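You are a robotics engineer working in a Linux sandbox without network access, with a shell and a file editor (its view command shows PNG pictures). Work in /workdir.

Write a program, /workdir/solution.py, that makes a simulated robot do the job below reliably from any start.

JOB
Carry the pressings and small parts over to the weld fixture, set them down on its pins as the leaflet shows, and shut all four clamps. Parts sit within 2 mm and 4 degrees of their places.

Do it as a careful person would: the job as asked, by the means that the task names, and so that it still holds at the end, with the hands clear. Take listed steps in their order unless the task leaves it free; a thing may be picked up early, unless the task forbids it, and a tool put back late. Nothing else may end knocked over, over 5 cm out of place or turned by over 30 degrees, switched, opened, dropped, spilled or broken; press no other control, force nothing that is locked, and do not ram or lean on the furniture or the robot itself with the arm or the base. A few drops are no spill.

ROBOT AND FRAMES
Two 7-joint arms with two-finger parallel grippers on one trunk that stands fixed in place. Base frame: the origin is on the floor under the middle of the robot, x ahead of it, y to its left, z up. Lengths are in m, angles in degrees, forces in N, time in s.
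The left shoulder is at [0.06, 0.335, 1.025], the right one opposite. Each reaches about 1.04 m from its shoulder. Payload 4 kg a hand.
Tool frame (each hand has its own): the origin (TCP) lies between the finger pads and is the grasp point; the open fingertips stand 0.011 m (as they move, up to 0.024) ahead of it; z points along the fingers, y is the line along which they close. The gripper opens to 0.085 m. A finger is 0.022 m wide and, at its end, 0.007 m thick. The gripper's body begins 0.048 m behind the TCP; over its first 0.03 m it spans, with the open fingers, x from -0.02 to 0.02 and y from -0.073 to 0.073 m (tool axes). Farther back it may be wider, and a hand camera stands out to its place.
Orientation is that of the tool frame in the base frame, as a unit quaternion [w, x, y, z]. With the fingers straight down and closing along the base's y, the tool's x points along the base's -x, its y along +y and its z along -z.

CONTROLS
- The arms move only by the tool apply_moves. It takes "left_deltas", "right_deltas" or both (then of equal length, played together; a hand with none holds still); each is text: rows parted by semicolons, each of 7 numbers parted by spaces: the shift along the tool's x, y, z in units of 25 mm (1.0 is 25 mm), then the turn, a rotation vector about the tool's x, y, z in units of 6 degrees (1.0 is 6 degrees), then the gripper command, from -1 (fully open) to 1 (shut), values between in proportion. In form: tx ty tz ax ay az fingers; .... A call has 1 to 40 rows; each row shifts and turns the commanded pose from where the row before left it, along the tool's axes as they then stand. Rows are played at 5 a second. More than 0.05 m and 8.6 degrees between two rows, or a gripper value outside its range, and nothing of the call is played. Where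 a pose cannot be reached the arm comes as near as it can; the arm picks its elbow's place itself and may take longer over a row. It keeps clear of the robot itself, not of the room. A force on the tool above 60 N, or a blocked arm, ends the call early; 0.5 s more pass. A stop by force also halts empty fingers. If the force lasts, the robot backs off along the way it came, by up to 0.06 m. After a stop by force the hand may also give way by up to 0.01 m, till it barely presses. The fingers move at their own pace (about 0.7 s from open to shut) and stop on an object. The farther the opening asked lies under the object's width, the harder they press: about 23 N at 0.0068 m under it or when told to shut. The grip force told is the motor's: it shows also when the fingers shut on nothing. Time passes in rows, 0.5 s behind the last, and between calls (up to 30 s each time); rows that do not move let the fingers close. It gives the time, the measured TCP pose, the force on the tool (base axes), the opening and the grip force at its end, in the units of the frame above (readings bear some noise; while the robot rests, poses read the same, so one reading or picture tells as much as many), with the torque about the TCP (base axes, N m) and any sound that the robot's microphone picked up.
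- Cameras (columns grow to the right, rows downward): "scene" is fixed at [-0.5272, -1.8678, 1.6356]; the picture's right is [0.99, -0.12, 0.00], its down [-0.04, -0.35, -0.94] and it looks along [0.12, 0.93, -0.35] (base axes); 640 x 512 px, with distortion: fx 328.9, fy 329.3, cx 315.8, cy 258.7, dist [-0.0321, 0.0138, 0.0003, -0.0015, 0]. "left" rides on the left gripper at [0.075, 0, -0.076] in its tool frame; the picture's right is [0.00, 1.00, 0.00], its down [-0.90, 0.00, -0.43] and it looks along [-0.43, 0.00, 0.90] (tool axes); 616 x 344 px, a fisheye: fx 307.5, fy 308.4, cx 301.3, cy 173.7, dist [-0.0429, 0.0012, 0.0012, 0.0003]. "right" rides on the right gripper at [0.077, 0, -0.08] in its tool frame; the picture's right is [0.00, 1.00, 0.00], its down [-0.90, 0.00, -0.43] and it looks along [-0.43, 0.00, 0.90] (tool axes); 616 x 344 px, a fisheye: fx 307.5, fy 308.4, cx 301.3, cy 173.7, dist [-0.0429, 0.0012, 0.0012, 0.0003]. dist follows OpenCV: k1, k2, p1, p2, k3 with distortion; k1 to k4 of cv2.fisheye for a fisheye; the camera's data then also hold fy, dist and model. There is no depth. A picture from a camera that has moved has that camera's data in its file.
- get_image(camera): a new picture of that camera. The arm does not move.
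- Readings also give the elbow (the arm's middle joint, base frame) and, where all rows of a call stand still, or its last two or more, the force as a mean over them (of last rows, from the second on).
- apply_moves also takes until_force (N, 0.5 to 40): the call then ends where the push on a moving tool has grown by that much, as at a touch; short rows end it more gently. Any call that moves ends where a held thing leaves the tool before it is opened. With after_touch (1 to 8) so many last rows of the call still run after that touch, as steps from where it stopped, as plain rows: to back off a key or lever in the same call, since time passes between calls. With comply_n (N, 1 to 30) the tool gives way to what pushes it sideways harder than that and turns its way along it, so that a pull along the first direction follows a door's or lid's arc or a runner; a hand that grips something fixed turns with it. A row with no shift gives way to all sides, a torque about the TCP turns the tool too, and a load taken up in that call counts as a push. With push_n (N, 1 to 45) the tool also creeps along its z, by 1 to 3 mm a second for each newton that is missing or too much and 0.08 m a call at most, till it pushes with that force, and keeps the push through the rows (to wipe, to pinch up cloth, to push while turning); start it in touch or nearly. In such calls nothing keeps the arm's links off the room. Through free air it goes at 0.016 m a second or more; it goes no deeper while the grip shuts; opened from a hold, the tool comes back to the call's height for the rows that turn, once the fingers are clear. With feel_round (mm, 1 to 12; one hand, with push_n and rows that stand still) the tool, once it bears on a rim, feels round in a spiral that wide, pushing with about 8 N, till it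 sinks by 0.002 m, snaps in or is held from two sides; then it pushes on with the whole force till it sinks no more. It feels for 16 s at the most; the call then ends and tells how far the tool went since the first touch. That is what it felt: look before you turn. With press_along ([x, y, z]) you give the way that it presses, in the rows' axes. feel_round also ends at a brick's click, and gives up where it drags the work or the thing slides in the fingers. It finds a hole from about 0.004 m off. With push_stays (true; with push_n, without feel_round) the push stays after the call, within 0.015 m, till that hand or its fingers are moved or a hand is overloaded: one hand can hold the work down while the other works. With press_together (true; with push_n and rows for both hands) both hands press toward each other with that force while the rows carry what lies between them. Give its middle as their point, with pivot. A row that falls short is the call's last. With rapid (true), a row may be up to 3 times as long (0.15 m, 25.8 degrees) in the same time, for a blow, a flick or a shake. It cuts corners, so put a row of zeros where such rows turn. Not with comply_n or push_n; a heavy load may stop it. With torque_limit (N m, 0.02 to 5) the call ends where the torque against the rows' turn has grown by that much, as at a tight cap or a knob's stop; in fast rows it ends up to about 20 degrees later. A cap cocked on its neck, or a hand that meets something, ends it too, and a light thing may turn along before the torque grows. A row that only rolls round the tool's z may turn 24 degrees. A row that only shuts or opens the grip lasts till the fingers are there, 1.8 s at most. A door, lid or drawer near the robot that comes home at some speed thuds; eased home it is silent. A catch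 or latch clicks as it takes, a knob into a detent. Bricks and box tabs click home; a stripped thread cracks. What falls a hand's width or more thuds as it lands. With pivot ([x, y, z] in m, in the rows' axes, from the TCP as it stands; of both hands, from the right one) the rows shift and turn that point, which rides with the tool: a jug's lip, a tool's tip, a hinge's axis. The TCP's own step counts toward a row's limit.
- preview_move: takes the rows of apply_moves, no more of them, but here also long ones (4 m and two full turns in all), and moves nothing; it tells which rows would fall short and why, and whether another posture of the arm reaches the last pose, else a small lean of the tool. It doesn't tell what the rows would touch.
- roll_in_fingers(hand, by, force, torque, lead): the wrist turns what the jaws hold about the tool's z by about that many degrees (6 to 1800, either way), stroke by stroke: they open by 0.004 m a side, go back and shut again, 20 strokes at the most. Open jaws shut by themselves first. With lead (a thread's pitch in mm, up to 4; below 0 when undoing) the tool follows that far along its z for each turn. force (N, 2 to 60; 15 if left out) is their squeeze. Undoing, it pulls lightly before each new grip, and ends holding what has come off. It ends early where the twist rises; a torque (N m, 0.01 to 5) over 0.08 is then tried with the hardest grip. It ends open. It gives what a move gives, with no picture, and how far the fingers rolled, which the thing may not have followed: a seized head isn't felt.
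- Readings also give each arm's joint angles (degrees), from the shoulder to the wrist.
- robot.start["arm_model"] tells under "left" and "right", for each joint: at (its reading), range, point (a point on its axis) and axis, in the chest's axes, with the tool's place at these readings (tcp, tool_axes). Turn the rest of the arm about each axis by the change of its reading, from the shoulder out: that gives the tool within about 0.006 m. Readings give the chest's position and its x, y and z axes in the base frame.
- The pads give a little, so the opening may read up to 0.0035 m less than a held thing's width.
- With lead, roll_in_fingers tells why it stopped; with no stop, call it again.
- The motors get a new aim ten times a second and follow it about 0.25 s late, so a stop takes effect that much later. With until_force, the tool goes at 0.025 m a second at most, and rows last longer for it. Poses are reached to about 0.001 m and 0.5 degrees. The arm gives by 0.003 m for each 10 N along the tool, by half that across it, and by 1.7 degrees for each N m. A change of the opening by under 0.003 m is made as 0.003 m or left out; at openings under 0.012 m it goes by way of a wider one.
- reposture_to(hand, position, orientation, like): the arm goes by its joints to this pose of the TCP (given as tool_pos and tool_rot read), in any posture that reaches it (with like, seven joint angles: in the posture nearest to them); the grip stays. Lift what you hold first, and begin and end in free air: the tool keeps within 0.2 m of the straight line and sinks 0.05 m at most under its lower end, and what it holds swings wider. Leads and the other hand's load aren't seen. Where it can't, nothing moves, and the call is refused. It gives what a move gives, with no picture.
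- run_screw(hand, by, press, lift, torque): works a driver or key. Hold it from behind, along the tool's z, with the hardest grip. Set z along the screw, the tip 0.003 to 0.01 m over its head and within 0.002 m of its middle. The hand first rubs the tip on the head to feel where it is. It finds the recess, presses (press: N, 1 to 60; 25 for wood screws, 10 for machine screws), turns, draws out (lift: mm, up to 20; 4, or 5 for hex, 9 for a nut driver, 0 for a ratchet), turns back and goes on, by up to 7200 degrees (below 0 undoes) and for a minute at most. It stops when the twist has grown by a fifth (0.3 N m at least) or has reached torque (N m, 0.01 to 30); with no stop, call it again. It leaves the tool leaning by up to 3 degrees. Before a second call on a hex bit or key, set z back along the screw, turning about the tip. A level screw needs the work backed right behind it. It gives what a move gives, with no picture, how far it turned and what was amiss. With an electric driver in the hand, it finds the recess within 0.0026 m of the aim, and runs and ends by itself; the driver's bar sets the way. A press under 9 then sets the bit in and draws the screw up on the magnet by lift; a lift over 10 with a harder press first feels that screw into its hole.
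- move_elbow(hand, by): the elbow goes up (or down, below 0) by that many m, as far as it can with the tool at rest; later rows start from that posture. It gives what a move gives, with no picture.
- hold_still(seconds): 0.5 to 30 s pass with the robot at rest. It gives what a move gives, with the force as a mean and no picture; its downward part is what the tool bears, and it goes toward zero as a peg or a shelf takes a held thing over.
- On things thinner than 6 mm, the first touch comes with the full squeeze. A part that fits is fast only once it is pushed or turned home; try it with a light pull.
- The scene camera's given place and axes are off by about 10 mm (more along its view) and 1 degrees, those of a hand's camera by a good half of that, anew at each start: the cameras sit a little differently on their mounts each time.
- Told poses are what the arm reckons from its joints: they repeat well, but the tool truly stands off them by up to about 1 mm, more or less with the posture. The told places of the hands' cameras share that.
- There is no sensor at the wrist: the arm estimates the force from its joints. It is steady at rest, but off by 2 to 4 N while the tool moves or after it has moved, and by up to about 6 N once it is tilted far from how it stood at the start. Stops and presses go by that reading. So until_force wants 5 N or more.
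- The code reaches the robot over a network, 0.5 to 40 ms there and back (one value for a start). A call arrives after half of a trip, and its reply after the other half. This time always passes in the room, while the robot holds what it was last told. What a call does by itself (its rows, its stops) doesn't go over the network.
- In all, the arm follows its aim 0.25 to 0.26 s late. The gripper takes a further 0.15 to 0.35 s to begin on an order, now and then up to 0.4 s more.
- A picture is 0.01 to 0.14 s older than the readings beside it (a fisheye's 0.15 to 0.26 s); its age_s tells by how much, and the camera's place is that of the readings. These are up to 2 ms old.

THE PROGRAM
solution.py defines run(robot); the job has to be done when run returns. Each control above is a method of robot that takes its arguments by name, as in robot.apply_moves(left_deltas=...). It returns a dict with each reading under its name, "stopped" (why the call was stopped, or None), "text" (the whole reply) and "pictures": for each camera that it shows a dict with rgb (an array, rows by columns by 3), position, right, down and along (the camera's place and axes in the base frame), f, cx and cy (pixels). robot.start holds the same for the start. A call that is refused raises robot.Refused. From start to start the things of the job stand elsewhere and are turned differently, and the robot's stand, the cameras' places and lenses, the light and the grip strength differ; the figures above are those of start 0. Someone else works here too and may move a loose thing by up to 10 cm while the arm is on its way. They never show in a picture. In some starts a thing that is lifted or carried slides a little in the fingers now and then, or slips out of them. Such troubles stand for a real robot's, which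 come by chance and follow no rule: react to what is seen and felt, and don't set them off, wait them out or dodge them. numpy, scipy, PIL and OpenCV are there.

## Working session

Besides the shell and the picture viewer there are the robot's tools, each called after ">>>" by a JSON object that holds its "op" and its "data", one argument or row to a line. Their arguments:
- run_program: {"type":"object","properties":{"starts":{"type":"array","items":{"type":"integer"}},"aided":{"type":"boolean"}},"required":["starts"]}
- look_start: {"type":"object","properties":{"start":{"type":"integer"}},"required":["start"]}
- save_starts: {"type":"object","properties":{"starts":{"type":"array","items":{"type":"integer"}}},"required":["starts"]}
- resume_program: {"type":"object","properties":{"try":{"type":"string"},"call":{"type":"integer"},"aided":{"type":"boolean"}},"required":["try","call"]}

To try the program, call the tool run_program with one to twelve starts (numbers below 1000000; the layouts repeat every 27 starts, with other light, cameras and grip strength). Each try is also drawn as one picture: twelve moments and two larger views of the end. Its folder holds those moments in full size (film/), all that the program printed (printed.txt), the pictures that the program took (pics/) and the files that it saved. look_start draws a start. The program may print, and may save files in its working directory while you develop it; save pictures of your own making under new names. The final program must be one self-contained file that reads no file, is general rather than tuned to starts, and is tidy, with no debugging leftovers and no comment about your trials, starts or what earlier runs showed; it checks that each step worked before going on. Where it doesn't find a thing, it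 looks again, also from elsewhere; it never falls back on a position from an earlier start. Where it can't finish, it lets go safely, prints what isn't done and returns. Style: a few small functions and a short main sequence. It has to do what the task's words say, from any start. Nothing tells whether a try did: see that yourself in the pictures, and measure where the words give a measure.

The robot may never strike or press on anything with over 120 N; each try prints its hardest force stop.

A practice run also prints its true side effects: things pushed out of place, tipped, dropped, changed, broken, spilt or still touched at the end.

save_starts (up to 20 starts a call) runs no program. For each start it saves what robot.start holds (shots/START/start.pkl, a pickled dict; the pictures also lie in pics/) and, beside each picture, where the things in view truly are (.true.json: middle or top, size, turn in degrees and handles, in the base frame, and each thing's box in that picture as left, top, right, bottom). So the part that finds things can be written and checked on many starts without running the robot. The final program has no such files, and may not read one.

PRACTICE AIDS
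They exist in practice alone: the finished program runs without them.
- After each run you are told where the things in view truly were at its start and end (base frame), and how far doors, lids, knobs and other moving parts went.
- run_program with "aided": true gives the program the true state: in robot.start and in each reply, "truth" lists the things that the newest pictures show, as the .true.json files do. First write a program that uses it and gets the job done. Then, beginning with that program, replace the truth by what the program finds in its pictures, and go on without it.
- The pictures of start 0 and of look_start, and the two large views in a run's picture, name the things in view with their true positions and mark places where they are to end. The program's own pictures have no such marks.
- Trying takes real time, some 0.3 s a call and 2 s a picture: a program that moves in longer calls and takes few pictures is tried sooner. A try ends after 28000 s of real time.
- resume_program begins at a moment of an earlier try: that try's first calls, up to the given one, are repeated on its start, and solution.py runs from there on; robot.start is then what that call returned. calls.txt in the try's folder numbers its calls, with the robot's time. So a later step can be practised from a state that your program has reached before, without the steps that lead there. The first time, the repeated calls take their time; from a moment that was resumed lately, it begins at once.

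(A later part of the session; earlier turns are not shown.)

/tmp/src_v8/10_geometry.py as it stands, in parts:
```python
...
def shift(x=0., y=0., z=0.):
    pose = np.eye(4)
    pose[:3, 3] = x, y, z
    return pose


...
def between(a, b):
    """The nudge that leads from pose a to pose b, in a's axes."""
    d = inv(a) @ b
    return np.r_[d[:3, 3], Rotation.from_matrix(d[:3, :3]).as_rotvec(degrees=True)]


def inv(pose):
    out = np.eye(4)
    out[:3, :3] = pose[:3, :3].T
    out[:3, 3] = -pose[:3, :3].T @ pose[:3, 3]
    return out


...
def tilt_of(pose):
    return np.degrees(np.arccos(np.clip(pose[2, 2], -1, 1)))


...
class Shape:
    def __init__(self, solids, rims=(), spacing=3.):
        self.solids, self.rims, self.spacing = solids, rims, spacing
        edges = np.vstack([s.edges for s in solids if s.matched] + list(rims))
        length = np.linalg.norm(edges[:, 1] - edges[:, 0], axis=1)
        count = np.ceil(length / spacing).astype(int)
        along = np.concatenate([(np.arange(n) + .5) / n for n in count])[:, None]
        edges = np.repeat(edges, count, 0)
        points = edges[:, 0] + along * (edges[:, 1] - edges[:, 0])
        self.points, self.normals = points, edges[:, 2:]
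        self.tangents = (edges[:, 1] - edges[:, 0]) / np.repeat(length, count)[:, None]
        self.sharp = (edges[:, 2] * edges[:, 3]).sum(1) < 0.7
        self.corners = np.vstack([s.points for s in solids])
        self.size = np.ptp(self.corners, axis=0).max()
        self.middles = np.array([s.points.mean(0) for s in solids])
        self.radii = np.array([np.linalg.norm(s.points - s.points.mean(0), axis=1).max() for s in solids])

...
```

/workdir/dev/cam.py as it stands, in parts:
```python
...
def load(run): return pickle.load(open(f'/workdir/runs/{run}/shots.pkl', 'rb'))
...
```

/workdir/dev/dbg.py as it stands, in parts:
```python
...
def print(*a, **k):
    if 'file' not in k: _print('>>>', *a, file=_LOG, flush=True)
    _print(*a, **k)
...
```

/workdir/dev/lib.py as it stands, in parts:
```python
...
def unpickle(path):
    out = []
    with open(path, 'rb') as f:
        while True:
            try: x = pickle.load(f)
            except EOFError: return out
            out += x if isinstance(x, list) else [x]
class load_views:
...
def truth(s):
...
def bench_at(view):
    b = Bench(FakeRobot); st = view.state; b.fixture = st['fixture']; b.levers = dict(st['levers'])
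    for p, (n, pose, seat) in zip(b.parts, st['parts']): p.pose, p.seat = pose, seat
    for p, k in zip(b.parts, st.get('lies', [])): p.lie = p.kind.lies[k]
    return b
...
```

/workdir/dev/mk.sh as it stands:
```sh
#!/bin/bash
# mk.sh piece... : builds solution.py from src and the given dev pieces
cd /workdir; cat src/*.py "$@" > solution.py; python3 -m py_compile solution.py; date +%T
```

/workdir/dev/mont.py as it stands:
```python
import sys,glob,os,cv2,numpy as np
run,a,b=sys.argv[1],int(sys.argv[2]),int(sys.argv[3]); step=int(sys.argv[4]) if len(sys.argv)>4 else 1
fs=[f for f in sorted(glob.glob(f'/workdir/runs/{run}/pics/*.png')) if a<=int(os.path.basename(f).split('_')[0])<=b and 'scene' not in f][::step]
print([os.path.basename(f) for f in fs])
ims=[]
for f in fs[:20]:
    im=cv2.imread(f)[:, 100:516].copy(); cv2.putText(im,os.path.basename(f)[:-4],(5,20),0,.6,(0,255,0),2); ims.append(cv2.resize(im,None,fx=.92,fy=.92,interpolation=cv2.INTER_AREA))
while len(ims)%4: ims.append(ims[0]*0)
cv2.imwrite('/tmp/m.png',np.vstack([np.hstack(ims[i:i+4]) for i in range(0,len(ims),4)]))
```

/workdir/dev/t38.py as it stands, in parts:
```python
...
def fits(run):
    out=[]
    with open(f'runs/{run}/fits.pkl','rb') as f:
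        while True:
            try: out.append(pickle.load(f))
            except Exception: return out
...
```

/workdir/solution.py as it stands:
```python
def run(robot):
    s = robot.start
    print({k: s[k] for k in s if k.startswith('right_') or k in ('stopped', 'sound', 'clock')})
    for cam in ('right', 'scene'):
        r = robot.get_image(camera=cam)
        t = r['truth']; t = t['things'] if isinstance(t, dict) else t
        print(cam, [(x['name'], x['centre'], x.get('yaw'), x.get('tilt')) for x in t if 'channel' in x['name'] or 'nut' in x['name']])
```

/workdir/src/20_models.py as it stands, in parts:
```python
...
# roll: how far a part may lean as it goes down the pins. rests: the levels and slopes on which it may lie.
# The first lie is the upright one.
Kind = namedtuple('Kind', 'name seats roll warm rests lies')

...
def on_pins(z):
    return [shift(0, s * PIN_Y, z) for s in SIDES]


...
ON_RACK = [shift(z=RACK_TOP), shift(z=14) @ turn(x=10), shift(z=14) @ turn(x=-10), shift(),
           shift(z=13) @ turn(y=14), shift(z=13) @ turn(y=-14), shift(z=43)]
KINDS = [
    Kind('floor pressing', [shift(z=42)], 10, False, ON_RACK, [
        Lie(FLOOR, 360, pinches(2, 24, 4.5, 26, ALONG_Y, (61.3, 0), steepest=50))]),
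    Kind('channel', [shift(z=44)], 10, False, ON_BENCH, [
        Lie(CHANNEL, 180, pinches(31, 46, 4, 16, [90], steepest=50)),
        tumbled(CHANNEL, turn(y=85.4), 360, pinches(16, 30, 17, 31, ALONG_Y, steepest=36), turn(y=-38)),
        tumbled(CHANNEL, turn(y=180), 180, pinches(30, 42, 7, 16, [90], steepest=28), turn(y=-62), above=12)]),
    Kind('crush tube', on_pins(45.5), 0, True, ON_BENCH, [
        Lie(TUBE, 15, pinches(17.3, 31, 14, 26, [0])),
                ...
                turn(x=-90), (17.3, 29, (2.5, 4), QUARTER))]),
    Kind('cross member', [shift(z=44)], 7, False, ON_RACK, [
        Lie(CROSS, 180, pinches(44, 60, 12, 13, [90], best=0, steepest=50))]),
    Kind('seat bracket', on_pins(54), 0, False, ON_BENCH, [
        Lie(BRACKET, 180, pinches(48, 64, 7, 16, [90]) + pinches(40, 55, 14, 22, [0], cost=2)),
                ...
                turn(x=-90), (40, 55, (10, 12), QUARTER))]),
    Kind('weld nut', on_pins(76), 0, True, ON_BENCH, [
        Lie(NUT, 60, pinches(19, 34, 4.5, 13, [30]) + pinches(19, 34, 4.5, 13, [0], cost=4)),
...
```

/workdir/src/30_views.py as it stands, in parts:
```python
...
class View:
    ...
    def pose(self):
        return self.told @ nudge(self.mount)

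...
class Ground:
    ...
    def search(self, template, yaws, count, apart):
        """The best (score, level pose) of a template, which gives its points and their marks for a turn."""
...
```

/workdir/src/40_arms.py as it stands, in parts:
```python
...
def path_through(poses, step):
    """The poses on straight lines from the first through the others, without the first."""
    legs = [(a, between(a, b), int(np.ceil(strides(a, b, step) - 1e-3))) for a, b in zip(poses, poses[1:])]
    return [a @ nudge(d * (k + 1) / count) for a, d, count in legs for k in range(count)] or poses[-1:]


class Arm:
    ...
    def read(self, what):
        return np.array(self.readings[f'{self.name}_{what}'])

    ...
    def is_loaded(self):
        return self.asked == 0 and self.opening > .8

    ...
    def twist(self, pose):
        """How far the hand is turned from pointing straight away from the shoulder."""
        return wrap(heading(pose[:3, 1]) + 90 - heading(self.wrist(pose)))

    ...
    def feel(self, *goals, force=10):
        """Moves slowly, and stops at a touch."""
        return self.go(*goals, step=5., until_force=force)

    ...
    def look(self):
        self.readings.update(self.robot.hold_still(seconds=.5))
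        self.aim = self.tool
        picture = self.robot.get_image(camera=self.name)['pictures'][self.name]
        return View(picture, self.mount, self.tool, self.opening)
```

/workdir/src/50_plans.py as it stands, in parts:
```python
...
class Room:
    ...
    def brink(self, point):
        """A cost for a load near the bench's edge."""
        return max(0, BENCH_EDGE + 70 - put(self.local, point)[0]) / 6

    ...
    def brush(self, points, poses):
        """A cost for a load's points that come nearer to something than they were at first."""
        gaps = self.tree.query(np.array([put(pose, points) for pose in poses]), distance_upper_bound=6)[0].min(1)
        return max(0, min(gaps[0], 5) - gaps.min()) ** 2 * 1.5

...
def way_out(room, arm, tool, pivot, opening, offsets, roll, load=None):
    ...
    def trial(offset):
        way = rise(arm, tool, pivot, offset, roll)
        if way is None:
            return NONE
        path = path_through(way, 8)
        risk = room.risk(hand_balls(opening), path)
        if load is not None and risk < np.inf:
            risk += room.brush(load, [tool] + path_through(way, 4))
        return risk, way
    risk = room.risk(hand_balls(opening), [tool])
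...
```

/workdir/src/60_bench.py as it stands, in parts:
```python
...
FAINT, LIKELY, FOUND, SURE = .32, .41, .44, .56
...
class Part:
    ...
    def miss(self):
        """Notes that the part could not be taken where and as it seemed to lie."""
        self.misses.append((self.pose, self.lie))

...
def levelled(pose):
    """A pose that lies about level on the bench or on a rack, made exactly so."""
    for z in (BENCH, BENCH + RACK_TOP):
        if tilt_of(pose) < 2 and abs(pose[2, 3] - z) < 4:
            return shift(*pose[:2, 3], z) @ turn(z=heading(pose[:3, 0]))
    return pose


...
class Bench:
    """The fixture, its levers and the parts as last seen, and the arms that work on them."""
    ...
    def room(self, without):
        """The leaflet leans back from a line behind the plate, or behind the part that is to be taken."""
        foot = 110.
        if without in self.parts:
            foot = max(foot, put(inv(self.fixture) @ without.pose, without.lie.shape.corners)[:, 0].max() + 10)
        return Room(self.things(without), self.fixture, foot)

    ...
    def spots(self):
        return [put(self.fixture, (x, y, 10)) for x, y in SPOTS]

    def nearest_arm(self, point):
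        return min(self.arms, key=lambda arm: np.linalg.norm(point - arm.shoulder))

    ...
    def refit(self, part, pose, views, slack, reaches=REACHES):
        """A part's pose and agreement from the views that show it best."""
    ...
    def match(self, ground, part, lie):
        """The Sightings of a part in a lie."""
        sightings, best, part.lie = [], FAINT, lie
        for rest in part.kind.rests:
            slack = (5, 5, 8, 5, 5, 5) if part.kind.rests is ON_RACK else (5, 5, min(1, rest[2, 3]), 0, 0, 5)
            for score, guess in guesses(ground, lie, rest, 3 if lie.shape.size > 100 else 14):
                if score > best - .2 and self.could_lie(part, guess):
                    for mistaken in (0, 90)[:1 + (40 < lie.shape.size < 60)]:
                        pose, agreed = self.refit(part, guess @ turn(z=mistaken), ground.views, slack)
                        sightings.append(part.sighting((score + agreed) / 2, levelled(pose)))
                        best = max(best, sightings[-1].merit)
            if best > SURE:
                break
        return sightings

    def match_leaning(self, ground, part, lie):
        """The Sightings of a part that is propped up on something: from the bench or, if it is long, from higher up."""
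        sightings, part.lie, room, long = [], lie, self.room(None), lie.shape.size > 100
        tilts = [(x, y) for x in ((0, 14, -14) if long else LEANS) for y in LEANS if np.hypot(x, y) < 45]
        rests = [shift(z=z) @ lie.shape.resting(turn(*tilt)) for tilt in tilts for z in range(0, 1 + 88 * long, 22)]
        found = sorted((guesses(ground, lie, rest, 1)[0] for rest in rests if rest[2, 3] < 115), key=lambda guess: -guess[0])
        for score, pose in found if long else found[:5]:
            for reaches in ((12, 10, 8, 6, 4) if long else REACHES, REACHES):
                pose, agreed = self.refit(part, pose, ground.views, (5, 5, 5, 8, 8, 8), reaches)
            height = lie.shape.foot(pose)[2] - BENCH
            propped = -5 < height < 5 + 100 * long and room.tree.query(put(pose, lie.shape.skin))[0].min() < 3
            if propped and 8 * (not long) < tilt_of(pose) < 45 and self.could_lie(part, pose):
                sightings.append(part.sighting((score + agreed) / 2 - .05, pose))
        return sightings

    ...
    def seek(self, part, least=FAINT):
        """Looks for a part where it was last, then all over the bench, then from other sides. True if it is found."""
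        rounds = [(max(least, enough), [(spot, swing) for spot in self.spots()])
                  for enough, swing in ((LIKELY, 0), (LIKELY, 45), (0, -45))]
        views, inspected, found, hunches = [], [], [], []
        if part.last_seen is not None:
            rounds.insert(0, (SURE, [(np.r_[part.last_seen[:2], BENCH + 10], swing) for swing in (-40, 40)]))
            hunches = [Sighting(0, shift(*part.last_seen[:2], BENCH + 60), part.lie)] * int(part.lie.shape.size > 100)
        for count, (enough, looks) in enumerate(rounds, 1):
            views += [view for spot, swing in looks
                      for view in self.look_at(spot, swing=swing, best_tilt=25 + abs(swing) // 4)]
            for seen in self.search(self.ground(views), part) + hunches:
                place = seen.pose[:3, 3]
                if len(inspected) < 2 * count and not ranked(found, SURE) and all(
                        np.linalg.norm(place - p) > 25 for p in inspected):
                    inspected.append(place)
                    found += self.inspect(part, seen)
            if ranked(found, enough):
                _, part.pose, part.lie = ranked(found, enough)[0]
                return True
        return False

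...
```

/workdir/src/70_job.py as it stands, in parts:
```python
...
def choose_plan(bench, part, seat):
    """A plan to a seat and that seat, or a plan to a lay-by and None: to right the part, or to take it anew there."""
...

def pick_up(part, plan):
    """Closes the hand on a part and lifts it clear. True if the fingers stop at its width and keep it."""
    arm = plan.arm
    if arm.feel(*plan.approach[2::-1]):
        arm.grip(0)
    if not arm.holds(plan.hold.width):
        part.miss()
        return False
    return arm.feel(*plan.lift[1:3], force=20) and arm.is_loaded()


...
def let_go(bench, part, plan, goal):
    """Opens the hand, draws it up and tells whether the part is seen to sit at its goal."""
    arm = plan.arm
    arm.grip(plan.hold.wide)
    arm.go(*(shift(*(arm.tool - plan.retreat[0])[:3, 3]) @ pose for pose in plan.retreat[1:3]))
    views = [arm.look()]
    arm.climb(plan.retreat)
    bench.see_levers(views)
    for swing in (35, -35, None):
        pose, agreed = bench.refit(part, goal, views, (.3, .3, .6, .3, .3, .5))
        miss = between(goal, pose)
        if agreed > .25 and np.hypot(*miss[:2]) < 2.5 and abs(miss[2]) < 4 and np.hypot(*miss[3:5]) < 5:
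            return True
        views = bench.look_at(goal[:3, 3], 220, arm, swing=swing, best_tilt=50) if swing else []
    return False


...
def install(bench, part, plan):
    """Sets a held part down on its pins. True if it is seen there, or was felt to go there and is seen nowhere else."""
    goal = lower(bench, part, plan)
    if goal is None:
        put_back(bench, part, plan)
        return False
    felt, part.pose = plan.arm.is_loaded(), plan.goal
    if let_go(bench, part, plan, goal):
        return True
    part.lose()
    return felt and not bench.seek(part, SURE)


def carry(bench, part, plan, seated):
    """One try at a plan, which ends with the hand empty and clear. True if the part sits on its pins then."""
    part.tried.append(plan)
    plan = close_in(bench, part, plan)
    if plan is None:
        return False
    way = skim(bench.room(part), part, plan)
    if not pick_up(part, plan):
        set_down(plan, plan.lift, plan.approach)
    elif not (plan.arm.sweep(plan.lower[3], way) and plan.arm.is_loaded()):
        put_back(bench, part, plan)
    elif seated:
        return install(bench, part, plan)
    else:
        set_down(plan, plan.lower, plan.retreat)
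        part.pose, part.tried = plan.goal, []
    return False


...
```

>>> {"op": "resume_program", "data": {
  "try": "030_start246",
  "call": 225,
  "aided": true
}}

```text
start 246: the program ran to its end; ended at 374 s after 2 calls; force stops 0; side effects: wf nut1 on the floor; picture: runs/033_start246/film.png
truly, at the start (base frame, m): black floor pressing middle [0.767, -0.244, 0.777], turned -45.0 degrees; silver reinforcement channel middle [0.052, -0.727, 0.748], turned -133.0 degrees; black cross member middle [0.219, -0.792, 0.779], turned -45.0 degrees; gold crush tube middle [0.579, -0.22, 0.753], turned 89.0 degrees; silver seat bracket middle [0.693, -0.355, 0.751], turned 66.0 degrees; coppered weld nut middle [0.595, -0.138, 0.747], turned 151.0 degrees; gold crush tube middle [0.406, -0.344, 0.753], turned -34.0 degrees; silver seat bracket middle [0.213, -0.636, 0.751], turned 124.0 degrees; coppered weld nut middle [0.449, -0.331, 0.747], turned -126.0 degrees; right front clamp lever middle [0.334, -0.515, 0.805], turned to 95.0 degrees (shut 0.0, open 95.0); right end clamp lever middle [0.348, -0.663, 0.835], turned to 95.0 degrees (shut 0.0, open 95.0); left front clamp lever middle [0.487, -0.362, 0.805], turned to 95.0 degrees (shut 0.0, open 95.0); left end clamp lever middle [0.635, -0.376, 0.835], turned to 95.0 degrees (shut 0.0, open 95.0)
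truly, at the end (base frame, m): black floor pressing middle [0.495, -0.524, 0.795], turned -135.0 degrees; silver reinforcement channel middle [0.492, -0.52, 0.792], turned 45.0 degrees; black cross member middle [0.491, -0.519, 0.799], turned 45.0 degrees; gold crush tube middle [0.541, -0.47, 0.799], turned 27.0 degrees; silver seat bracket middle [0.541, -0.471, 0.806], turned 45.0 degrees; coppered weld nut middle [0.541, -0.47, 0.823], turned 105.0 degrees; gold crush tube middle [0.442, -0.569, 0.799], turned -122.0 degrees; silver seat bracket middle [0.441, -0.569, 0.806], turned -135.0 degrees; coppered weld nut middle [0.267, -0.2, 0.087], turned -108.0 degrees; left front clamp lever middle [0.487, -0.362, 0.805], turned to 95.0 degrees (shut 0.0, open 95.0); left end clamp lever middle [0.635, -0.376, 0.835], turned to 95.0 degrees (shut 0.0, open 95.0); right front clamp lever middle [0.334, -0.515, 0.805], turned to 95.0 degrees (shut 0.0, open 95.0); right end clamp lever middle [0.348, -0.663, 0.835], turned to 95.0 degrees (shut 0.0, open 95.0)
truly, parts that move: right front clamp lever turns from 0 (shut) to 95 (open) degrees: 95 at the start, 95 to 95 on the way, 95 at the end; right end clamp lever turns from 0 (shut) to 95 (open) degrees: 95 at the start, 95 to 95 on the way, 95 at the end; left front clamp lever turns from 0 (shut) to 95 (open) degrees: 95 at the start, 95 to 95 on the way, 95 at the end; left end clamp lever turns from 0 (shut) to 95 (open) degrees: 95 at the start, 95 to 95 on the way, 95 at the end
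{'stopped': 'stopped in row 16 (right hand): the held thing left the tool; the commanded pose is now the measured one', 'clock': 373.5, 'right_tool_pos': [0.4263, -0.2876, 0.8327], 'right_tool_rot': [0.196, 0.79, -0.483, 0.322], 'right_contact_force': [2.2, -0.2, -3.2], 'right_moment': [-0.37, -0.14, -0.47], 'right_width': 0.0, 'right_finger_force': 31.3, 'right_joint angles': [84.8, 59.6, 68.7, 125.8, -20.5, 27.6, -75.0], 'right_elbow': [0.103, 0.034, 1.2329]}
right [('silver reinforcement channel', [0.492, -0.52, 0.792], 45.0, 0), ('coppered weld nut', [0.541, -0.47, 0.823], 105.0, 0), ('coppered weld nut', [0.258, -0.185, 0.019], -156.0, 78)]
scene [('silver reinforcement channel', [0.492, -0.52, 0.792], 45.0, 0), ('coppered weld nut', [0.541, -0.47, 0.823], 105.0, 0), ('coppered weld nut', [0.266, -0.198, 0.077], -112.0, 146)]
```

```bash
cd /workdir && dev/mk.sh && python3 - <<'EOF'
import glob,re,collections,numpy as np
Q=collections.defaultdict(list); H=collections.defaultdict(list); M=collections.defaultdict(list)
outs=[]
for f in sorted(glob.glob('runs/02[45679]_*/trace.txt')):
    best=None; prev=''; tag=f.split('/')[1]
    for l in open(f):
        m=re.search(r'fit (\S+) refit<let_go q (\S+)',l)
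        if m: Q[m[1]].append((float(m[2]),tag))
        m=re.search(r'fit (\S+) refit<measure q (\S+)',l)
        if m: M[m[1]].append((float(m[2]),tag))
        m=re.search(r'fit (\S+) (trial<best_of|see_in_hand\S*|\S*see_in_hand) q (\S+)',l)
        if m: best=(m[1],max(float(m[3]),best[1] if best else 0))
        if 'in hand' in l and best: H[best[0]].append((best[1],tag)); best=None
        m=re.search(r'PLAN (\S+) \[(\S+) +(\S+).* tilt (\S+) twist.* out \[(.*?)\] \[(.*?)\]',re.sub(r'\[ +','[',l))
        if m and any(float(x) for x in m[6].split()): outs.append((tag[4:],m[1],float(m[2]),float(m[3]),m[4],m[6]))
for name,D in (('let_go',Q),('hand',H),('measure',M)):
    for k in ('FLOOR','CHANNEL','CROSS','TUBE','BRACKET','NUT'):
        v=sorted(x for x in D[k] if x[0]==x[0]); 
        if v: print(name,k,len(v),np.percentile([x[0] for x in v],[2,10,25,50,90]).round(2),[(x[0],x[1][-3:]) for x in v[:6]])
print(len(outs))
seen=set()
for o in outs:
    key=(int(o[0][5:])%27,o[1],round(o[2]/5))
    if key not in seen: seen.add(key); print(key[0],*o[1:])
EOF
```

```text
23:02:51
let_go FLOOR 59 [0.58 0.66 0.73 0.83 0.91] [(0.54, '235'), (0.57, '166'), (0.61, '184'), (0.63, '165'), (0.63, '211'), (0.64, '192')]
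let_go CHANNEL 60 [0.42 0.46 0.6  0.67 0.96] [(0.36, '176'), (0.42, '165'), (0.42, '188'), (0.44, '208'), (0.45, '183'), (0.46, '186')]
let_go CROSS 59 [0.26 0.29 0.32 0.39 0.49] [(0.2, '192'), (0.26, '163'), (0.26, '185'), (0.26, '191'), (0.28, '177'), (0.28, '199')]
let_go TUBE 122 [0.51 0.59 0.65 0.72 0.81] [(0.47, '197'), (0.47, '235'), (0.51, '167'), (0.51, '185'), (0.51, '195'), (0.53, '236')]
let_go BRACKET 116 [0.34 0.5  0.6  0.72 0.88] [(0.31, '181'), (0.32, '206'), (0.33, '206'), (0.36, '235'), (0.42, '171'), (0.46, '189')]
let_go NUT 115 [0.6  0.65 0.7  0.75 0.82] [(0.59, '213'), (0.6, '203'), (0.6, '231'), (0.61, '183'), (0.62, '171'), (0.63, '166')]
hand FLOOR 130 [0.42 0.52 0.63 0.74 0.87] [(0.15, '206'), (0.21, '191'), (0.4, '197'), (0.43, '161'), (0.43, '227'), (0.47, '171')]
hand CHANNEL 145 [0.42 0.49 0.53 0.57 0.88] [(0.37, '183'), (0.4, '186'), (0.41, '162'), (0.42, '162'), (0.43, '185'), (0.44, '185')]
hand CROSS 169 [0.19 0.29 0.52 0.6  0.73] [(0.12, '204'), (0.13, '208'), (0.18, '204'), (0.19, '204'), (0.2, '204'), (0.2, '204')]
hand TUBE 239 [0.54 0.6  0.66 0.71 0.82] [(0.39, '179'), (0.52, '175'), (0.52, '185'), (0.53, '183'), (0.53, '207'), (0.54, '195')]
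hand BRACKET 247 [0.44 0.5  0.54 0.6  0.73] [(0.38, '218'), (0.41, '200'), (0.42, '188'), (0.43, '177'), (0.43, '195'), (0.44, '188')]
hand NUT 231 [0.5  0.56 0.6  0.66 0.81] [(0.46, '209'), (0.49, '236'), (0.5, '171'), (0.5, '174'), (0.5, '183'), (0.5, '209')]
measure FLOOR 358 [0.27 0.42 0.49 0.56 0.67] [(0.15, '225'), (0.22, '162'), (0.22, '170'), (0.23, '162'), (0.25, '210'), (0.26, '174')]
measure CHANNEL 280 [0.08 0.32 0.46 0.55 0.81] [(0.03, '186'), (0.03, '186'), (0.03, '186'), (0.04, '186'), (0.06, '186'), (0.07, '207')]
measure CROSS 502 [0.41 0.44 0.47 0.51 0.6 ] [(0.3, '162'), (0.31, '183'), (0.38, '205'), (0.39, '176'), (0.39, '176'), (0.39, '176')]
measure TUBE 329 [0.   0.45 0.73 0.85 0.96] [(0.0, '161'), (0.0, '161'), (0.0, '161'), (0.0, '161'), (0.0, '161'), (0.0, '164')]
measure BRACKET 350 [0.   0.48 0.59 0.71 0.9 ] [(0.0, '170'), (0.0, '170'), (0.0, '170'), (0.0, '170'), (0.0, '170'), (0.0, '194')]
measure NUT 311 [0.   0.46 0.63 0.73 0.84] [(0.0, '169'), (0.0, '169'), (0.0, '169'), (0.0, '169'), (0.0, '169'), (0.0, '188')]
72
26 BRACKET -182.7 -90.6 10 -7.  6. 54.
0 CHANNEL -163.4 -452.2 20 -18.  18.   8.
0 TUBE -169.1 129.0 20 -18.   5.  52.
0 BRACKET -169.1 -91.5 36 -42. -15.  12.
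0 NUT 22.7 239.7 64 -49.  -3.  24.
1 CHANNEL 33.4 -482.9 28 -18. -18.   8.
1 TUBE 23.4 230.6 64 -42.  25.  24.
1 NUT -145.3 -89.2 28 4. 26. 49.
3 BRACKET 24.8 257.9 0 25.  0.  8.
3 NUT -164.0 102.3 44 -17.  34.  40.
4 BRACKET -24.2 274.9 20 -15.  12.  52.
5 TUBE -137.7 -95.8 36 0. 32. 44.
6 BRACKET 19.4 235.6 50 -64.  64.   8.
6 NUT -150.2 125.6 64 -48. -13.  24.
7 NUT -163.1 105.5 36 -31.   8.  44.
8 BRACKET -153.8 124.1 50 -42. -15.  12.
8 BRACKET -25.2 -227.8 28 -24.  -9.  49.
9 CHANNEL -148.6 -325.4 36 -25.   0.   8.
9 NUT 21.1 271.3 20 -8. 17. 52.
11 CHANNEL -49.1 -250.8 20 0. -25.   8.
11 TUBE -172.8 121.3 28 -24.   8.  49.
11 NUT -149.2 -104.2 50 -42.  -1.  35.
11 NUT -12.8 -212.0 64 -19. -46.  24.
13 BRACKET -157.7 131.8 10 -3. 45. 12.
13 BRACKET 0.6 -256.2 20 -39. -22.  12.
16 NUT -136.8 -102.6 64 -44. -23.  24.
17 BRACKET 30.2 273.0 10 -41.  20.  12.
18 TUBE -151.8 -83.0 28 -13.  22.  49.
18 BRACKET 22.0 -261.1 20 0. -25.   8.
19 BRACKET -184.0 -109.4 36 -32.   4.  44.
20 NUT 15.8 -233.3 57 -36. -29.  30.
21 NUT -168.3 -79.4 20 -18.   6.  52.
23 NUT -132.4 -135.5 28 -12. -23.  49.
24 TUBE 1.7 265.0 20 -10.  16.  52.
0 CHANNEL -160.8 -451.9 20 -18.  18.   8.
1 CHANNEL 32.4 -483.1 28 -18. -18.   8.
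4 BRACKET -22.2 275.2 20 -15.  12.  52.
5 TUBE -137.1 -94.7 36 -0. 32. 44.
6 BRACKET 17.2 235.6 50 -64.  64.   8.
6 NUT 68.8 -210.1 57 -8. -45.  30.
9 CHANNEL -147.3 -325.4 36 -25.   0.   8.
14 TUBE -17.9 258.8 20 -18.   4.  52.
18 BRACKET 23.1 -258.1 20 0. -25.   8.
20 NUT 12.5 -235.4 50 -28. -32.  35.
23 NUT -133.1 -134.0 28 -12. -23.  49.
```

```bash
cd /workdir && cat dev/lib.py dev/mock.py | head -120
```

```text
"""loads the src pieces into one namespace, for offline work"""
import glob, pickle, json, sys, os
sys.path.insert(0,'/workdir/dev')
from mont import mont
for f in sorted(glob.glob('/workdir/src/*.py')): exec(compile(open(f).read(), f, 'exec'))
def tool_of(read, h):
    T = shift(*np.array(read[h + '_tool_pos']) * 1000); q = read[h + '_tool_rot']
    T[:3, :3] = Rotation.from_quat([*q[1:], q[0]]).as_matrix(); return T
def unpickle(path):
    out = []
    with open(path, 'rb') as f:
        while True:
            try: x = pickle.load(f)
            except EOFError: return out
            out += x if isinstance(x, list) else [x]
class load_views:
    def __init__(s, run, mounts=None):
        s.shots = unpickle(f'/workdir/runs/{run}/shots.pkl'); s.mounts = mounts or {p['cam']: p['mount'] for p in s.shots}
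    def __len__(s): return len(s.shots)
    def __getitem__(s, n):
        if isinstance(n, slice): return [s[k] for k in range(len(s))[n]]
        p = dict(s.shots[n])
        if p['rgb'].ndim < 3: p['rgb'] = cv2.imdecode(p['rgb'], 1)
        v = View(p, s.mounts[p['cam']], tool_of(p['read'], p['cam']), p['read'][p['cam'] + '_width'] * 1000)
        v.truth = p.get('truth'); v.cam = p['cam']; v.tag = p['tag']; v.read = p['read']; v.state = p.get('state'); v.number = n; return v
def draw(view, items, sc=2, crop=None, covers=(), size=None):
    im = cv2.resize(np.ascontiguousarray(view.rgb[..., ::-1]), None, fx=sc, fy=sc, interpolation=cv2.INTER_CUBIC)
    for k, (shape, pose) in enumerate(items):
        i = shape.outline(put(inv(pose), view.pose[:3, 3])); P = put(pose, shape.points[i])
        if len(P): P = P[view.shows(P, covers)]
        for u in (view.project(P) + .5) * sc - .5:
            cv2.circle(im, tuple((u * 16).astype(int)), 14, [(0, 255, 0), (255, 0, 255), (255, 255, 0)][k % 3], -1, cv2.LINE_AA, 4)
    if crop is not None:
        u, v = ((view.project(np.array(crop[0], float)) + .5) * sc).astype(int); s = int(crop[1] * sc)
        u = np.clip(u, 0, im.shape[1]); v = np.clip(v, 0, im.shape[0])
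        im = np.pad(im, ((s, s), (s, s), (0, 0)))[v:v + 2 * s, u:u + 2 * s]
    return im

def truth(s):
    th = {}
    for f in glob.glob(f'/workdir/shots/{s % 27}/pics/*.true.json'):
        for t in json.load(open(f))['things']: th[(t['name'], tuple(t['centre']))] = t
    L = {t['name']: np.array(t['pivot']) * 1000 for t in th.values() if 'lever' in t['name']}
    a, b = L['left front clamp lever'], L['right front clamp lever']
    yaw = round((heading(a - b) - 90) / 45) * 45
    F = shift(*((a + b) / 2)[:2], 740) @ turn(z=yaw) @ shift(x=79)
    parts = []
    for t in th.values():
        k = {'black cross member': 'cross member', 'black floor pressing': 'floor pressing', 'coppered weld nut': 'weld nut', 'gold crush tube': 'crush tube', 'silver reinforcement channel': 'channel', 'silver seat bracket': 'seat bracket'}.get(t['name'])
        if k: parts.append((k, shift(*np.array(t['centre']) * 1000) @ turn(z=t['yaw'] + 90) @ shift(x=-6.1 * (k == 'floor pressing'), z=-t['size'][2] * 500)))
    return F, parts
def start_views(s):
    d = pickle.load(open(f'/workdir/shots/{s}/start.pkl', 'rb'))
    return [View(d['pictures'][h], np.zeros(6), tool_of(d, h), 85.) for h in ('left', 'right')]
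import time
np.set_printoptions(precision=2, suppress=True, linewidth=200)
def calibrated(run, s):
    mounts={'left':np.zeros(6),'right':np.zeros(6)}
    V=load_views(run,mounts); FT,parts=truth(s); Fs=[]
    for h in ('left','right'):
        W=[v for v in V if v.cam==h and v.tag=='cal']
        if not W: continue
        F0=Ground(W,warm_patches,FT,(40,40),2,270).search(paint_template,np.arange(-5,5.1,1),1,40)[0][1]
        T,q=fit(FIXTURE,F0,W,[8,8,0,0,0,2],reaches=(14,12,10,8,6,5,4,3,2,2),mount_slack=[6,6,10,.7,.7,.7]); Fs.append(T)
    return V,Fs[0],parts
def ortho(V,F,half=(350,650),cell=1.,z=0,x0=50):
    g=np.stack(np.meshgrid(np.arange(half[0],-half[0],-cell)+x0,np.arange(half[1],-half[1],-cell),indexing='ij'),-1)
    P=put(F,np.dstack([g,np.full(g.shape[:2],z)])); best=np.zeros(g.shape[:2]); im=np.zeros(g.shape[:2]+(3,),np.uint8)
    for v in V:
        px=v.project(P); s=v.pose[:3,3]-P; w=(s[...,2]/(s**2).sum(2))*v.sample(px,v.clear); m=w>best; best[m]=w[m]; im[m]=v.sample(px,v.rgb)[m][:,::-1]
    for x in range(-300,401,100): cv2.putText(im,f'-{x}-',(int(half[1]/cell),int((half[0]+x0-x)/cell)+4),0,.4,(0,0,255))
    for y in range(-600,601,100): cv2.putText(im,f'|{y}',(int((half[1]-y)/cell),int((half[0]+x0-150)/cell)),0,.4,(255,0,0))
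    return im

class FakeRobot:
    start = pickle.load(open('/workdir/shots/0/start.pkl', 'rb'))
def bench_at(view):
    b = Bench(FakeRobot); st = view.state; b.fixture = st['fixture']; b.levers = dict(st['levers'])
    for p, (n, pose, seat) in zip(b.parts, st['parts']): p.pose, p.seat = pose, seat
    for p, k in zip(b.parts, st.get('lies', [])): p.lie = p.kind.lies[k]
    return b
def show(run, numbers, out='/tmp/m.png', cols=3, sc=1):
    V = load_views(run); fits = unpickle(f'/workdir/runs/{run}/fits.pkl'); ims = []
    for n in numbers:
        last = {}
        for f in fits:
            if f[2][0] == n and (f[0] not in last or not f[5] < last[f[0]][5]): last[f[0]] = f
        im = draw(V[n], [(globals()[f[0]], f[4]) for f in last.values() if f[0] != 'FIXTURE' or len(last) == 1], sc)
        cv2.putText(im, f'{n} {V[n].tag} ' + ' '.join('%s %.2f' % (f[0], f[5]) for f in last.values()), (4, 14), 0, .45, (0, 255, 255)); ims.append(im)
    mont(ims, out, cols)
"""A crude kinematic stand-in for the robot, with a ray-cast picture: for testing the program's logic offline.
usage: mock.py start [fault ...]"""
import sys, os, pickle, glob, json
os.makedirs(f'/workdir/runs/mock{sys.argv[1]}', exist_ok=True); os.chdir(f'/workdir/runs/mock{sys.argv[1]}')
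exec(open('/workdir/dev/lib.py').read()); exec(open('/workdir/dev/dbg.py').read()); exec(open('/workdir/dev/' + os.environ['EXP']).read() if 'EXP' in os.environ else '')
S = int(sys.argv[1]); FAULTS = [f.split(':') for f in sys.argv[2:]]
start = pickle.load(open(f'/workdir/shots/{S}/start.pkl', 'rb')); F, TP = truth(S); K = {k.name: k for k in KINDS}
PIC = start['pictures']['left']; rng = np.random.default_rng(S)
u = np.stack(np.meshgrid(np.arange(616), np.arange(344)), -1); fl = (u - (PIC['cx'], PIC['cy'])) / (PIC['f'], PIC['fy']); be = an = np.linalg.norm(fl, axis=-1, keepdims=True) + 1e-9
for _ in range(6): an = be / np.polyval(np.r_[PIC['dist'][::-1], 1], an ** 2)
RAYS = np.concatenate([np.sin(an) * fl / be, np.cos(an)], -1).astype(np.float32)
COL = {'floor pressing': (60, 60, 62), 'cross member': (75, 75, 80), 'channel': (225, 225, 230), 'seat bracket': (225, 225, 230), 'crush tube': (200, 165, 70), 'weld nut': (200, 110, 60)}
class Refused(Exception): pass
class Mock:
    Refused = Refused
    def __init__(s):
        s.tool = {h: tool_of(start, h) for h in ('left', 'right')}; s.w = {'left': 85., 'right': 85.}; s.clock = 0
        s.parts = [[K[k], P.copy(), None] for k, P in TP]; s.lev = dict.fromkeys(CLAMPS, 95.); s.holdlev = None; s.count = {}
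        s.mount = {h: rng.normal(size=6) * [4, 4, 8, .4, .4, .4] for h in s.w}; s.start = s.readings()
    def readings(s):
        r = dict(clock=s.clock, stopped=None, text='')
        for h, T in s.tool.items():
            r.update({h + '_tool_pos': list(T[:3, 3] / 1000), h + '_tool_rot': list(np.roll(Rotation.from_matrix(T[:3, :3]).as_quat(), 1)), h + '_width': s.w[h] / 1000, h + '_contact_force': [0, 0, 0], h + '_joint angles': [0] * 7, h + '_elbow': [0, 0, 1.3]})
        return r
    def settle(s, p):
        kind, P = p[0], p[1]; L = inv(F) @ P
        for seat in kind.seats:
            if np.linalg.norm((L - seat)[:2, 3]) < 4 and L[2, 2] > .9: p[1] = F @ seat @ turn(z=heading(L[:3, 0])); return
        pts = kind.lies[0].shape.corners; hull = ConvexHull(pts); com = {'weld nut': (0, 0, 5.7), 'seat bracket': (0, 0, 15.5), 'channel': (0, 0, 4.8)}.get(kind.name, pts.mean(0)); up = P[2, :3].copy(); d = pts - com
        for it in range(4000):
```

```bash
cd /workdir && mv dev/mont.py dev/pics.py && cat > dev/mont.py <<'EOF'
import cv2,numpy as np
def mont(ims,out,cols):
    ims=list(ims)
    while len(ims)%cols: ims.append(ims[0]*0)
    cv2.imwrite(out,np.vstack([np.hstack(ims[i:i+cols]) for i in range(0,len(ims),cols)]))
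EOF
cat > dev/t40.py <<'EOF'
exec(open('/workdir/dev/lib.py').read())
import collections
R=collections.defaultdict(lambda: collections.defaultdict(list))
runs=[os.path.basename(r) for r in sorted(glob.glob('/workdir/runs/02[679]_*'))][int(sys.argv[1])::2]
for run in runs:
    V=load_views(run); fits=unpickle(f'/workdir/runs/{run}/fits.pkl'); done=set()
    for f in fits:
        if f[1]=='held' and f[0] in ('FLOOR','CHANNEL','CROSS') and f[0] not in done:
            done.add(f[0]); v=V[f[2][0]]; sh=globals()[f[0]]; pose=f[4]
            if np.linalg.norm(between(f[3],f[4]))>6: continue
            sg=np.sign((inv(pose)@v.pose)[1,3])
            for s in (0,-90,-60,-35,-20,20,35,60,90):
                p,q=fit(sh,pose@shift(.7,s*sg+.7,0),[v],(2,2,1,1,1,1),reaches=(9,6,4,3,2))
                R[f[0]][s].append(q)
pickle.dump({k:dict(x) for k,x in R.items()},open(f'/tmp/t40_{sys.argv[1]}.pkl','wb'))
EOF
time (python3 dev/t40.py 0 & python3 dev/t40.py 1; wait); python3 - <<'EOF'
import pickle,numpy as np
A=[pickle.load(open(f'/tmp/t40_{i}.pkl','rb')) for i in (0,1)]
for k in A[0]:
    for s in A[0][k]:
        v=np.nan_to_num(A[0][k][s]+A[1][k][s]); print(k,s,len(v),np.percentile(v,[0,10,50,90,100]).round(2))
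EOF
```

```text
FLOOR 0 32 [0.62 0.71 0.87 0.91 0.95]
FLOOR -90 32 [0.14 0.17 0.22 0.28 0.35]
FLOOR -60 32 [0.16 0.18 0.25 0.29 0.31]
FLOOR -35 32 [0.12 0.17 0.27 0.31 0.37]
FLOOR -20 32 [0.12 0.22 0.32 0.38 0.47]
FLOOR 20 32 [0.1  0.13 0.17 0.25 0.35]
FLOOR 35 32 [0.11 0.13 0.15 0.27 0.37]
FLOOR 60 32 [0.13 0.15 0.2  0.26 0.36]
FLOOR 90 32 [0.03 0.13 0.15 0.22 0.31]
CHANNEL 0 26 [0.58 0.74 0.91 0.95 0.97]
CHANNEL -90 26 [0.04 0.07 0.13 0.21 0.26]
CHANNEL -60 26 [0.13 0.18 0.27 0.3  0.38]
CHANNEL -35 26 [0.22 0.24 0.32 0.33 0.34]
CHANNEL -20 26 [0.28 0.31 0.39 0.4  0.42]
CHANNEL 20 26 [0.28 0.33 0.4  0.47 0.54]
CHANNEL 35 26 [0.26 0.33 0.39 0.53 0.57]
CHANNEL 60 26 [0.26 0.27 0.32 0.39 0.44]
CHANNEL 90 26 [0.17 0.25 0.31 0.4  0.46]
CROSS 0 33 [0.14 0.52 0.73 0.87 0.9 ]
CROSS -90 33 [0.05 0.07 0.08 0.2  0.3 ]
CROSS -60 33 [0.07 0.11 0.2  0.27 0.3 ]
CROSS -35 33 [0.15 0.18 0.26 0.36 0.43]
CROSS -20 33 [0.03 0.17 0.3  0.36 0.38]
CROSS 20 33 [0.1  0.18 0.23 0.28 0.34]
CROSS 35 33 [0.07 0.21 0.32 0.39 0.44]
CROSS 60 33 [0.12 0.19 0.28 0.32 0.34]
CROSS 90 33 [0.1  0.26 0.36 0.49 0.51]
real	0m6.825s
user	0m11.822s
sys	0m0.868s
```

```bash
cd /workdir && cat > dev/t41.py <<'EOF'
exec(open('/workdir/dev/lib.py').read())
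import collections
R=collections.defaultdict(lambda: collections.defaultdict(list))
runs=[os.path.basename(r) for r in sorted(glob.glob('/workdir/runs/02[45679]_*'))][int(sys.argv[1])::2]
for run in runs:
    V=load_views(run); fits=unpickle(f'/workdir/runs/{run}/fits.pkl')
    for name,kn in (('FLOOR','floor pressing'),('CHANNEL','channel'),('CROSS','cross member')):
        for tag in ('refit<measure','refit<let_go'):
            fs=[f for f in fits if f[0]==name and f[1]==tag]
            if not fs: continue
            n=fs[-1][2][0] if 'measure' in tag else fs[0][2][0]; f=max((f for f in fs if f[2][0]==n),key=lambda f:np.nan_to_num(f[5])); v=V[n]; b=bench_at(v)
            part=[p for p in b.parts if p.kind.name==kn][0]; part.lie=part.kind.lies[0]; pose=f[4] if 'measure' in tag else f[3]
            sg=np.sign((inv(pose)@v.pose)[1,3])
            for s in (0,-50,-20,20,50):
                p,q=b.refit(part,pose@shift(0,s*sg,0),[v],(2,2,1,1,1,1)); R[name+' '+tag][s].append((q,run[-3:]))
            if 'let_go' in tag:
                for s in (0,-20,20):
                    p,q=b.refit(part,pose@shift(0,s*sg,0),[v],(.3,.3,.6,.3,.3,.5)); R[name+' tight'][s].append((q,run[-3:]))
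pickle.dump({k:dict(x) for k,x in R.items()},open(f'/tmp/t40_{sys.argv[1]}.pkl','wb'))
EOF
time (python3 dev/t41.py 0 & python3 dev/t41.py 1; wait); python3 - <<'EOF'
import pickle,numpy as np
A=[pickle.load(open(f'/tmp/t40_{i}.pkl','rb')) for i in (0,1)]
for k in A[0]:
    for s in A[0][k]:
        w=A[0][k][s]+A[1][k][s]; v=np.nan_to_num([x[0] for x in w]); print(k,s,len(v),np.percentile(v,[0,5,10,50,90,100]).round(2),[x[1] for x in sorted(w)[:4]] if s==0 else '')
EOF
```

```text
FLOOR refit<measure 0 60 [0.49 0.53 0.57 0.66 0.8  0.9 ] ['206', '202', '209', '171']
FLOOR refit<measure -50 60 [0.07 0.08 0.12 0.29 0.34 0.4 ] 
FLOOR refit<measure -20 60 [0.07 0.08 0.09 0.12 0.18 0.52] 
FLOOR refit<measure 20 60 [0.1  0.1  0.11 0.14 0.26 0.35] 
FLOOR refit<measure 50 60 [0.08 0.08 0.09 0.14 0.2  0.33] 
FLOOR refit<let_go 0 59 [0.55 0.6  0.65 0.76 0.9  0.93] ['196', '177', '235', '201']
FLOOR refit<let_go -50 59 [0.11 0.12 0.12 0.14 0.18 0.27] 
FLOOR refit<let_go -20 59 [0.12 0.14 0.15 0.35 0.43 0.46] 
FLOOR refit<let_go 20 59 [0.15 0.16 0.16 0.19 0.25 0.45] 
FLOOR refit<let_go 50 59 [0.1  0.12 0.14 0.2  0.22 0.29] 
FLOOR tight 0 59 [0.54 0.63 0.66 0.83 0.91 0.92] ['235', '166', '184', '165']
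FLOOR tight -20 59 [0.09 0.11 0.12 0.16 0.2  0.36] 
FLOOR tight 20 59 [0.1  0.12 0.13 0.17 0.2  0.26] 
CHANNEL refit<measure 0 60 [0.42 0.63 0.72 0.89 0.96 0.99] ['236', '197', '166', '201']
CHANNEL refit<measure -50 60 [0.12 0.15 0.16 0.33 0.36 0.38] 
CHANNEL refit<measure -20 60 [0.19 0.25 0.28 0.39 0.43 0.48] 
CHANNEL refit<measure 20 60 [0.2  0.24 0.25 0.31 0.4  0.48] 
CHANNEL refit<measure 50 60 [0.12 0.14 0.15 0.22 0.34 0.35] 
CHANNEL refit<let_go 0 60 [0.85 0.88 0.91 0.97 0.98 0.99] ['188', '198', '166', '161']
CHANNEL refit<let_go -50 60 [0.18 0.19 0.2  0.35 0.37 0.44] 
CHANNEL refit<let_go -20 60 [0.29 0.31 0.33 0.42 0.45 0.49] 
CHANNEL refit<let_go 20 60 [0.25 0.27 0.28 0.32 0.42 0.6 ] 
CHANNEL refit<let_go 50 60 [0.17 0.17 0.17 0.23 0.36 0.53] 
CHANNEL tight 0 60 [0.85 0.9  0.91 0.97 0.98 0.99] ['188', '198', '161', '171']
CHANNEL tight -20 60 [0.27 0.29 0.31 0.4  0.45 0.46] 
CHANNEL tight 20 60 [0.21 0.25 0.27 0.31 0.41 0.45] 
CROSS refit<measure 0 60 [0.54 0.6  0.61 0.68 0.8  0.91] ['191', '189', '199', '192']
CROSS refit<measure -50 60 [0.1  0.18 0.2  0.27 0.34 0.4 ] 
CROSS refit<measure -20 60 [0.1  0.11 0.11 0.14 0.18 0.22] 
CROSS refit<measure 20 60 [0.09 0.1  0.1  0.14 0.18 0.23] 
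CROSS refit<measure 50 60 [0.19 0.2  0.21 0.28 0.33 0.39] 
CROSS refit<let_go 0 58 [0.31 0.33 0.35 0.44 0.57 0.64] ['185', '175', '169', '213']
CROSS refit<let_go -50 58 [0.08 0.11 0.13 0.23 0.32 0.35] 
CROSS refit<let_go -20 58 [0.07 0.09 0.09 0.15 0.25 0.27] 
CROSS refit<let_go 20 58 [0.05 0.07 0.07 0.09 0.15 0.28] 
CROSS refit<let_go 50 58 [0.15 0.18 0.18 0.24 0.29 0.32] 
CROSS tight 0 58 [0.29 0.3  0.33 0.43 0.54 0.62] ['169', '209', '218', '185']
CROSS tight -20 58 [0.04 0.08 0.08 0.12 0.2  0.25] 
CROSS tight 20 58 [0.05 0.05 0.05 0.08 0.12 0.22] 
real	0m50.638s
user	1m35.824s
sys	0m0.966s
```

```bash
cd /workdir && python3 - <<'EOF'
def rep(f,a,b,n=1):
    s=open('src/'+f).read(); assert s.count(a)==n,(f,a,s.count(a)); open('src/'+f,'w').write(s.replace(a,b))
rep('10_geometry.py',"        self.size = np.ptp(self.corners, axis=0).max()\n","        self.size = np.ptp(self.corners, axis=0).max()\n        self.long = int(self.size > 100)\n")
f='20_models.py'
rep(f,"""# The first lie is the upright one.
Kind = namedtuple('Kind', 'name seats roll warm rests lies')""","""# plain: how well at least its edges agree with a picture of it on its seat. The first lie is the upright one.
Kind = namedtuple('Kind', 'name seats roll plain warm rests lies')""")
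rep(f,"[shift(z=42)], 10, False","[shift(z=42)], 10, .45, False")
rep(f,"[shift(z=44)], 10, False","[shift(z=44)], 10, .6, False")
rep(f,"on_pins(45.5), 0, True","on_pins(45.5), 0, .3, True")
rep(f,"[shift(z=44)], 7, False","[shift(z=44)], 7, .25, False")
rep(f,"on_pins(54), 0, False","on_pins(54), 0, .25, False")
rep(f,"on_pins(76), 0, True","on_pins(76), 0, .35, True")
f='60_bench.py'
rep(f,"3 if lie.shape.size > 100 else 14","3 if lie.shape.long else 14")
rep(f,"self.room(None), lie.shape.size > 100","self.room(None), lie.shape.long")
rep(f,"* int(part.lie.shape.size > 100)","* part.lie.shape.long")
f='50_plans.py'
rep(f,"""            risk += room.brush(load, [tool] + path_through(way, 4))
""","""            risk += room.brush(load, [tool] + path_through(way, 4)) + max(0, room.brink(pivot + offset) - room.brink(pivot))
""")
f='70_job.py'
rep(f,'''def pick_up(part, plan):
    """Closes the hand on a part and lifts it clear. True if the fingers stop at its width and keep it."""
''','''def is_held_askew(bench, part, arm):
    """Whether a long part is seen not to lie as it was measured: the fingers stop at its width anywhere along it."""
    return part.lie.shape.long and bench.refit(part, part.pose, [arm.look()], (2, 2, 1, 1, 1, 1))[1] < .56 - .04 * len(part.tried)


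def pick_up(bench, part, plan):
    """Closes the hand on a part and lifts it clear. True if the fingers take it as planned and keep it."""
''')
rep(f,"""    return arm.feel(*plan.lift[1:3], force=20) and arm.is_loaded()""","""    return not is_held_askew(bench, part, arm) and arm.feel(*plan.lift[1:3], force=20) and arm.is_loaded()""")
rep(f,"if not pick_up(part, plan):","if not pick_up(bench, part, plan):")
rep(f,"if agreed > .25 and np.hypot(*miss[:2]) < 2.5","if agreed > part.kind.plain and np.hypot(*miss[:2]) < 2.5")
rep(f,"return felt and not bench.seek(part, SURE)","return felt and not bench.seek(part, LIKELY if part.lie.shape.long else SURE)")
EOF
grep -n "pick_up\|Kind(" dev/*.py | head; sed -n '/^def set_down/,/^def see_in_hand/p' src/70_job.py; cat > dev/t42.py <<'EOF'
exec(open('/workdir/dev/lib.py').read())
# plans for each layout from the true places: the lift's offset, and how near to the edge the load comes
for s in range(int(sys.argv[1]),27,2):
    F,TP=truth(s); b=Bench(FakeRobot); b.fixture=F
    b.arms=[a for a in b.arms if any(b.nearest_arm(p) is a for p in b.spots())]
    left=list(TP)
    for p in b.parts:
        k=[i for i,(n,_) in enumerate(left) if n==p.kind.name]
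        if k: p.pose=levelled(left.pop(k[0])[1])
    for kind in KINDS:
        ps=sorted((p for p in b.parts if p.kind is kind and p.pose is not None),key=lambda p:-(inv(F)@p.pose)[1,3])
        for seat,p in enumerate(ps):
            L=inv(F)@p.pose
            if L[0,3]<-120 and kind.rests is not ON_RACK:
                plan,st=choose_plan(b,p,seat)
                if plan is None: print(s,kind.name,'NONE')
                else:
                    o=(inv(F)@plan.lift[1]-inv(F)@plan.lift[0])[:3,3]
                    if abs(o).max()>1 or st is None: print(s,kind.name,L[:2,3].round(),plan.arm.name,'tilt %.0f'%(180-tilt_of(plan.hold.pose)),'off',o.round(),'x %.0f'%(L[0,3]+o[0]),'LAYBY' if st is None else '',flush=True)
            p.pose=F@kind.seats[seat]; p.seat=seat
EOF
time (python3 dev/t42.py 0 > /tmp/a0 & python3 dev/t42.py 1 > /tmp/a1; wait); sort -n /tmp/a0 /tmp/a1
```

```text
dev/exp_drop.py:4:_pick = pick_up; _rng = []
dev/exp_drop.py:5:def pick_up(part, plan):
dev/slips.py:10:        if 'grip<pick_up' in l or 'grip<take' in l: t0=float(l.split()[0]); at0=[float(x) for x in m.groups()]; c+=1
dev/slips2.py:9:        if 'grip<pick_up' in l or 'grip<take' in l: at0=[float(x) for x in m.groups()]
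dev/story.py:14:        elif 'grip<pick_up' in l or 'grip<take' in l: cur+=' W'+re.search(r' w (\S+)',l)[1]
dev/t9.py:10:            if k<12 or not (v.tag.startswith('look_at') and V[k-1].tag.startswith('pick_up')): continue
def set_down(plan, down, up):
    """Lowers what the hand may hold along one way, till it touches, lets go and leaves along another."""
    arm = plan.arm
    arm.grip(arm.asked)
    if arm.is_loaded():
        arm.feel(*(pose for pose in down[::-1] if pose[2, 3] < arm.tool[2, 3] - 1))
    arm.grip(plan.hold.wide)
    arm.climb(up)


def see_in_hand(part, plan, view):
0 channel [-162. -452.] right tilt 20 off [ -8. -44.  12.] x -170 
0 seat bracket [-168.  -90.] left tilt 28 off [-9. 24. 49.] x -177 
1 weld nut [-145.  -90.] left tilt 28 off [ 4. 25. 49.] x -141 
3 weld nut [-163.  103.] right tilt 50 off [  7. -42.  35.] x -157 
5 crush tube [-137.  -95.] left tilt 36 off [ 0. 32. 44.] x -137 
6 weld nut [-151.  126.] left tilt 28 off [ 5. 25. 49.] x -146 
8 seat bracket [-153.  124.] left tilt 44 off [-12.  36.  40.] x -165 
9 channel [-147. -324.] left tilt 36 off [-18.  18.   8.] x -165 
11 weld nut [-148. -104.] left tilt 50 off [-21.  36.  35.] x -169 
13 seat bracket [-157.  132.] left tilt 20 off [-1. 19. 52.] x -158 
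16 weld nut [-137. -104.] right tilt 64 off [-12. -48.  24.] x -149 
18 crush tube [-150.  -82.] right tilt 20 off [-8. 17. 52.] x -158 
19 seat bracket [-184. -108.] right tilt 10 off [-9.  1. 54.] x -193 
23 weld nut [-132. -135.] right tilt 28 off [-11. -23.  49.] x -143 
26 seat bracket [-183.  -90.] left tilt 10 off [-7.  6. 54.] x -190 
real	0m45.721s
user	1m22.102s
sys	0m0.499s
```

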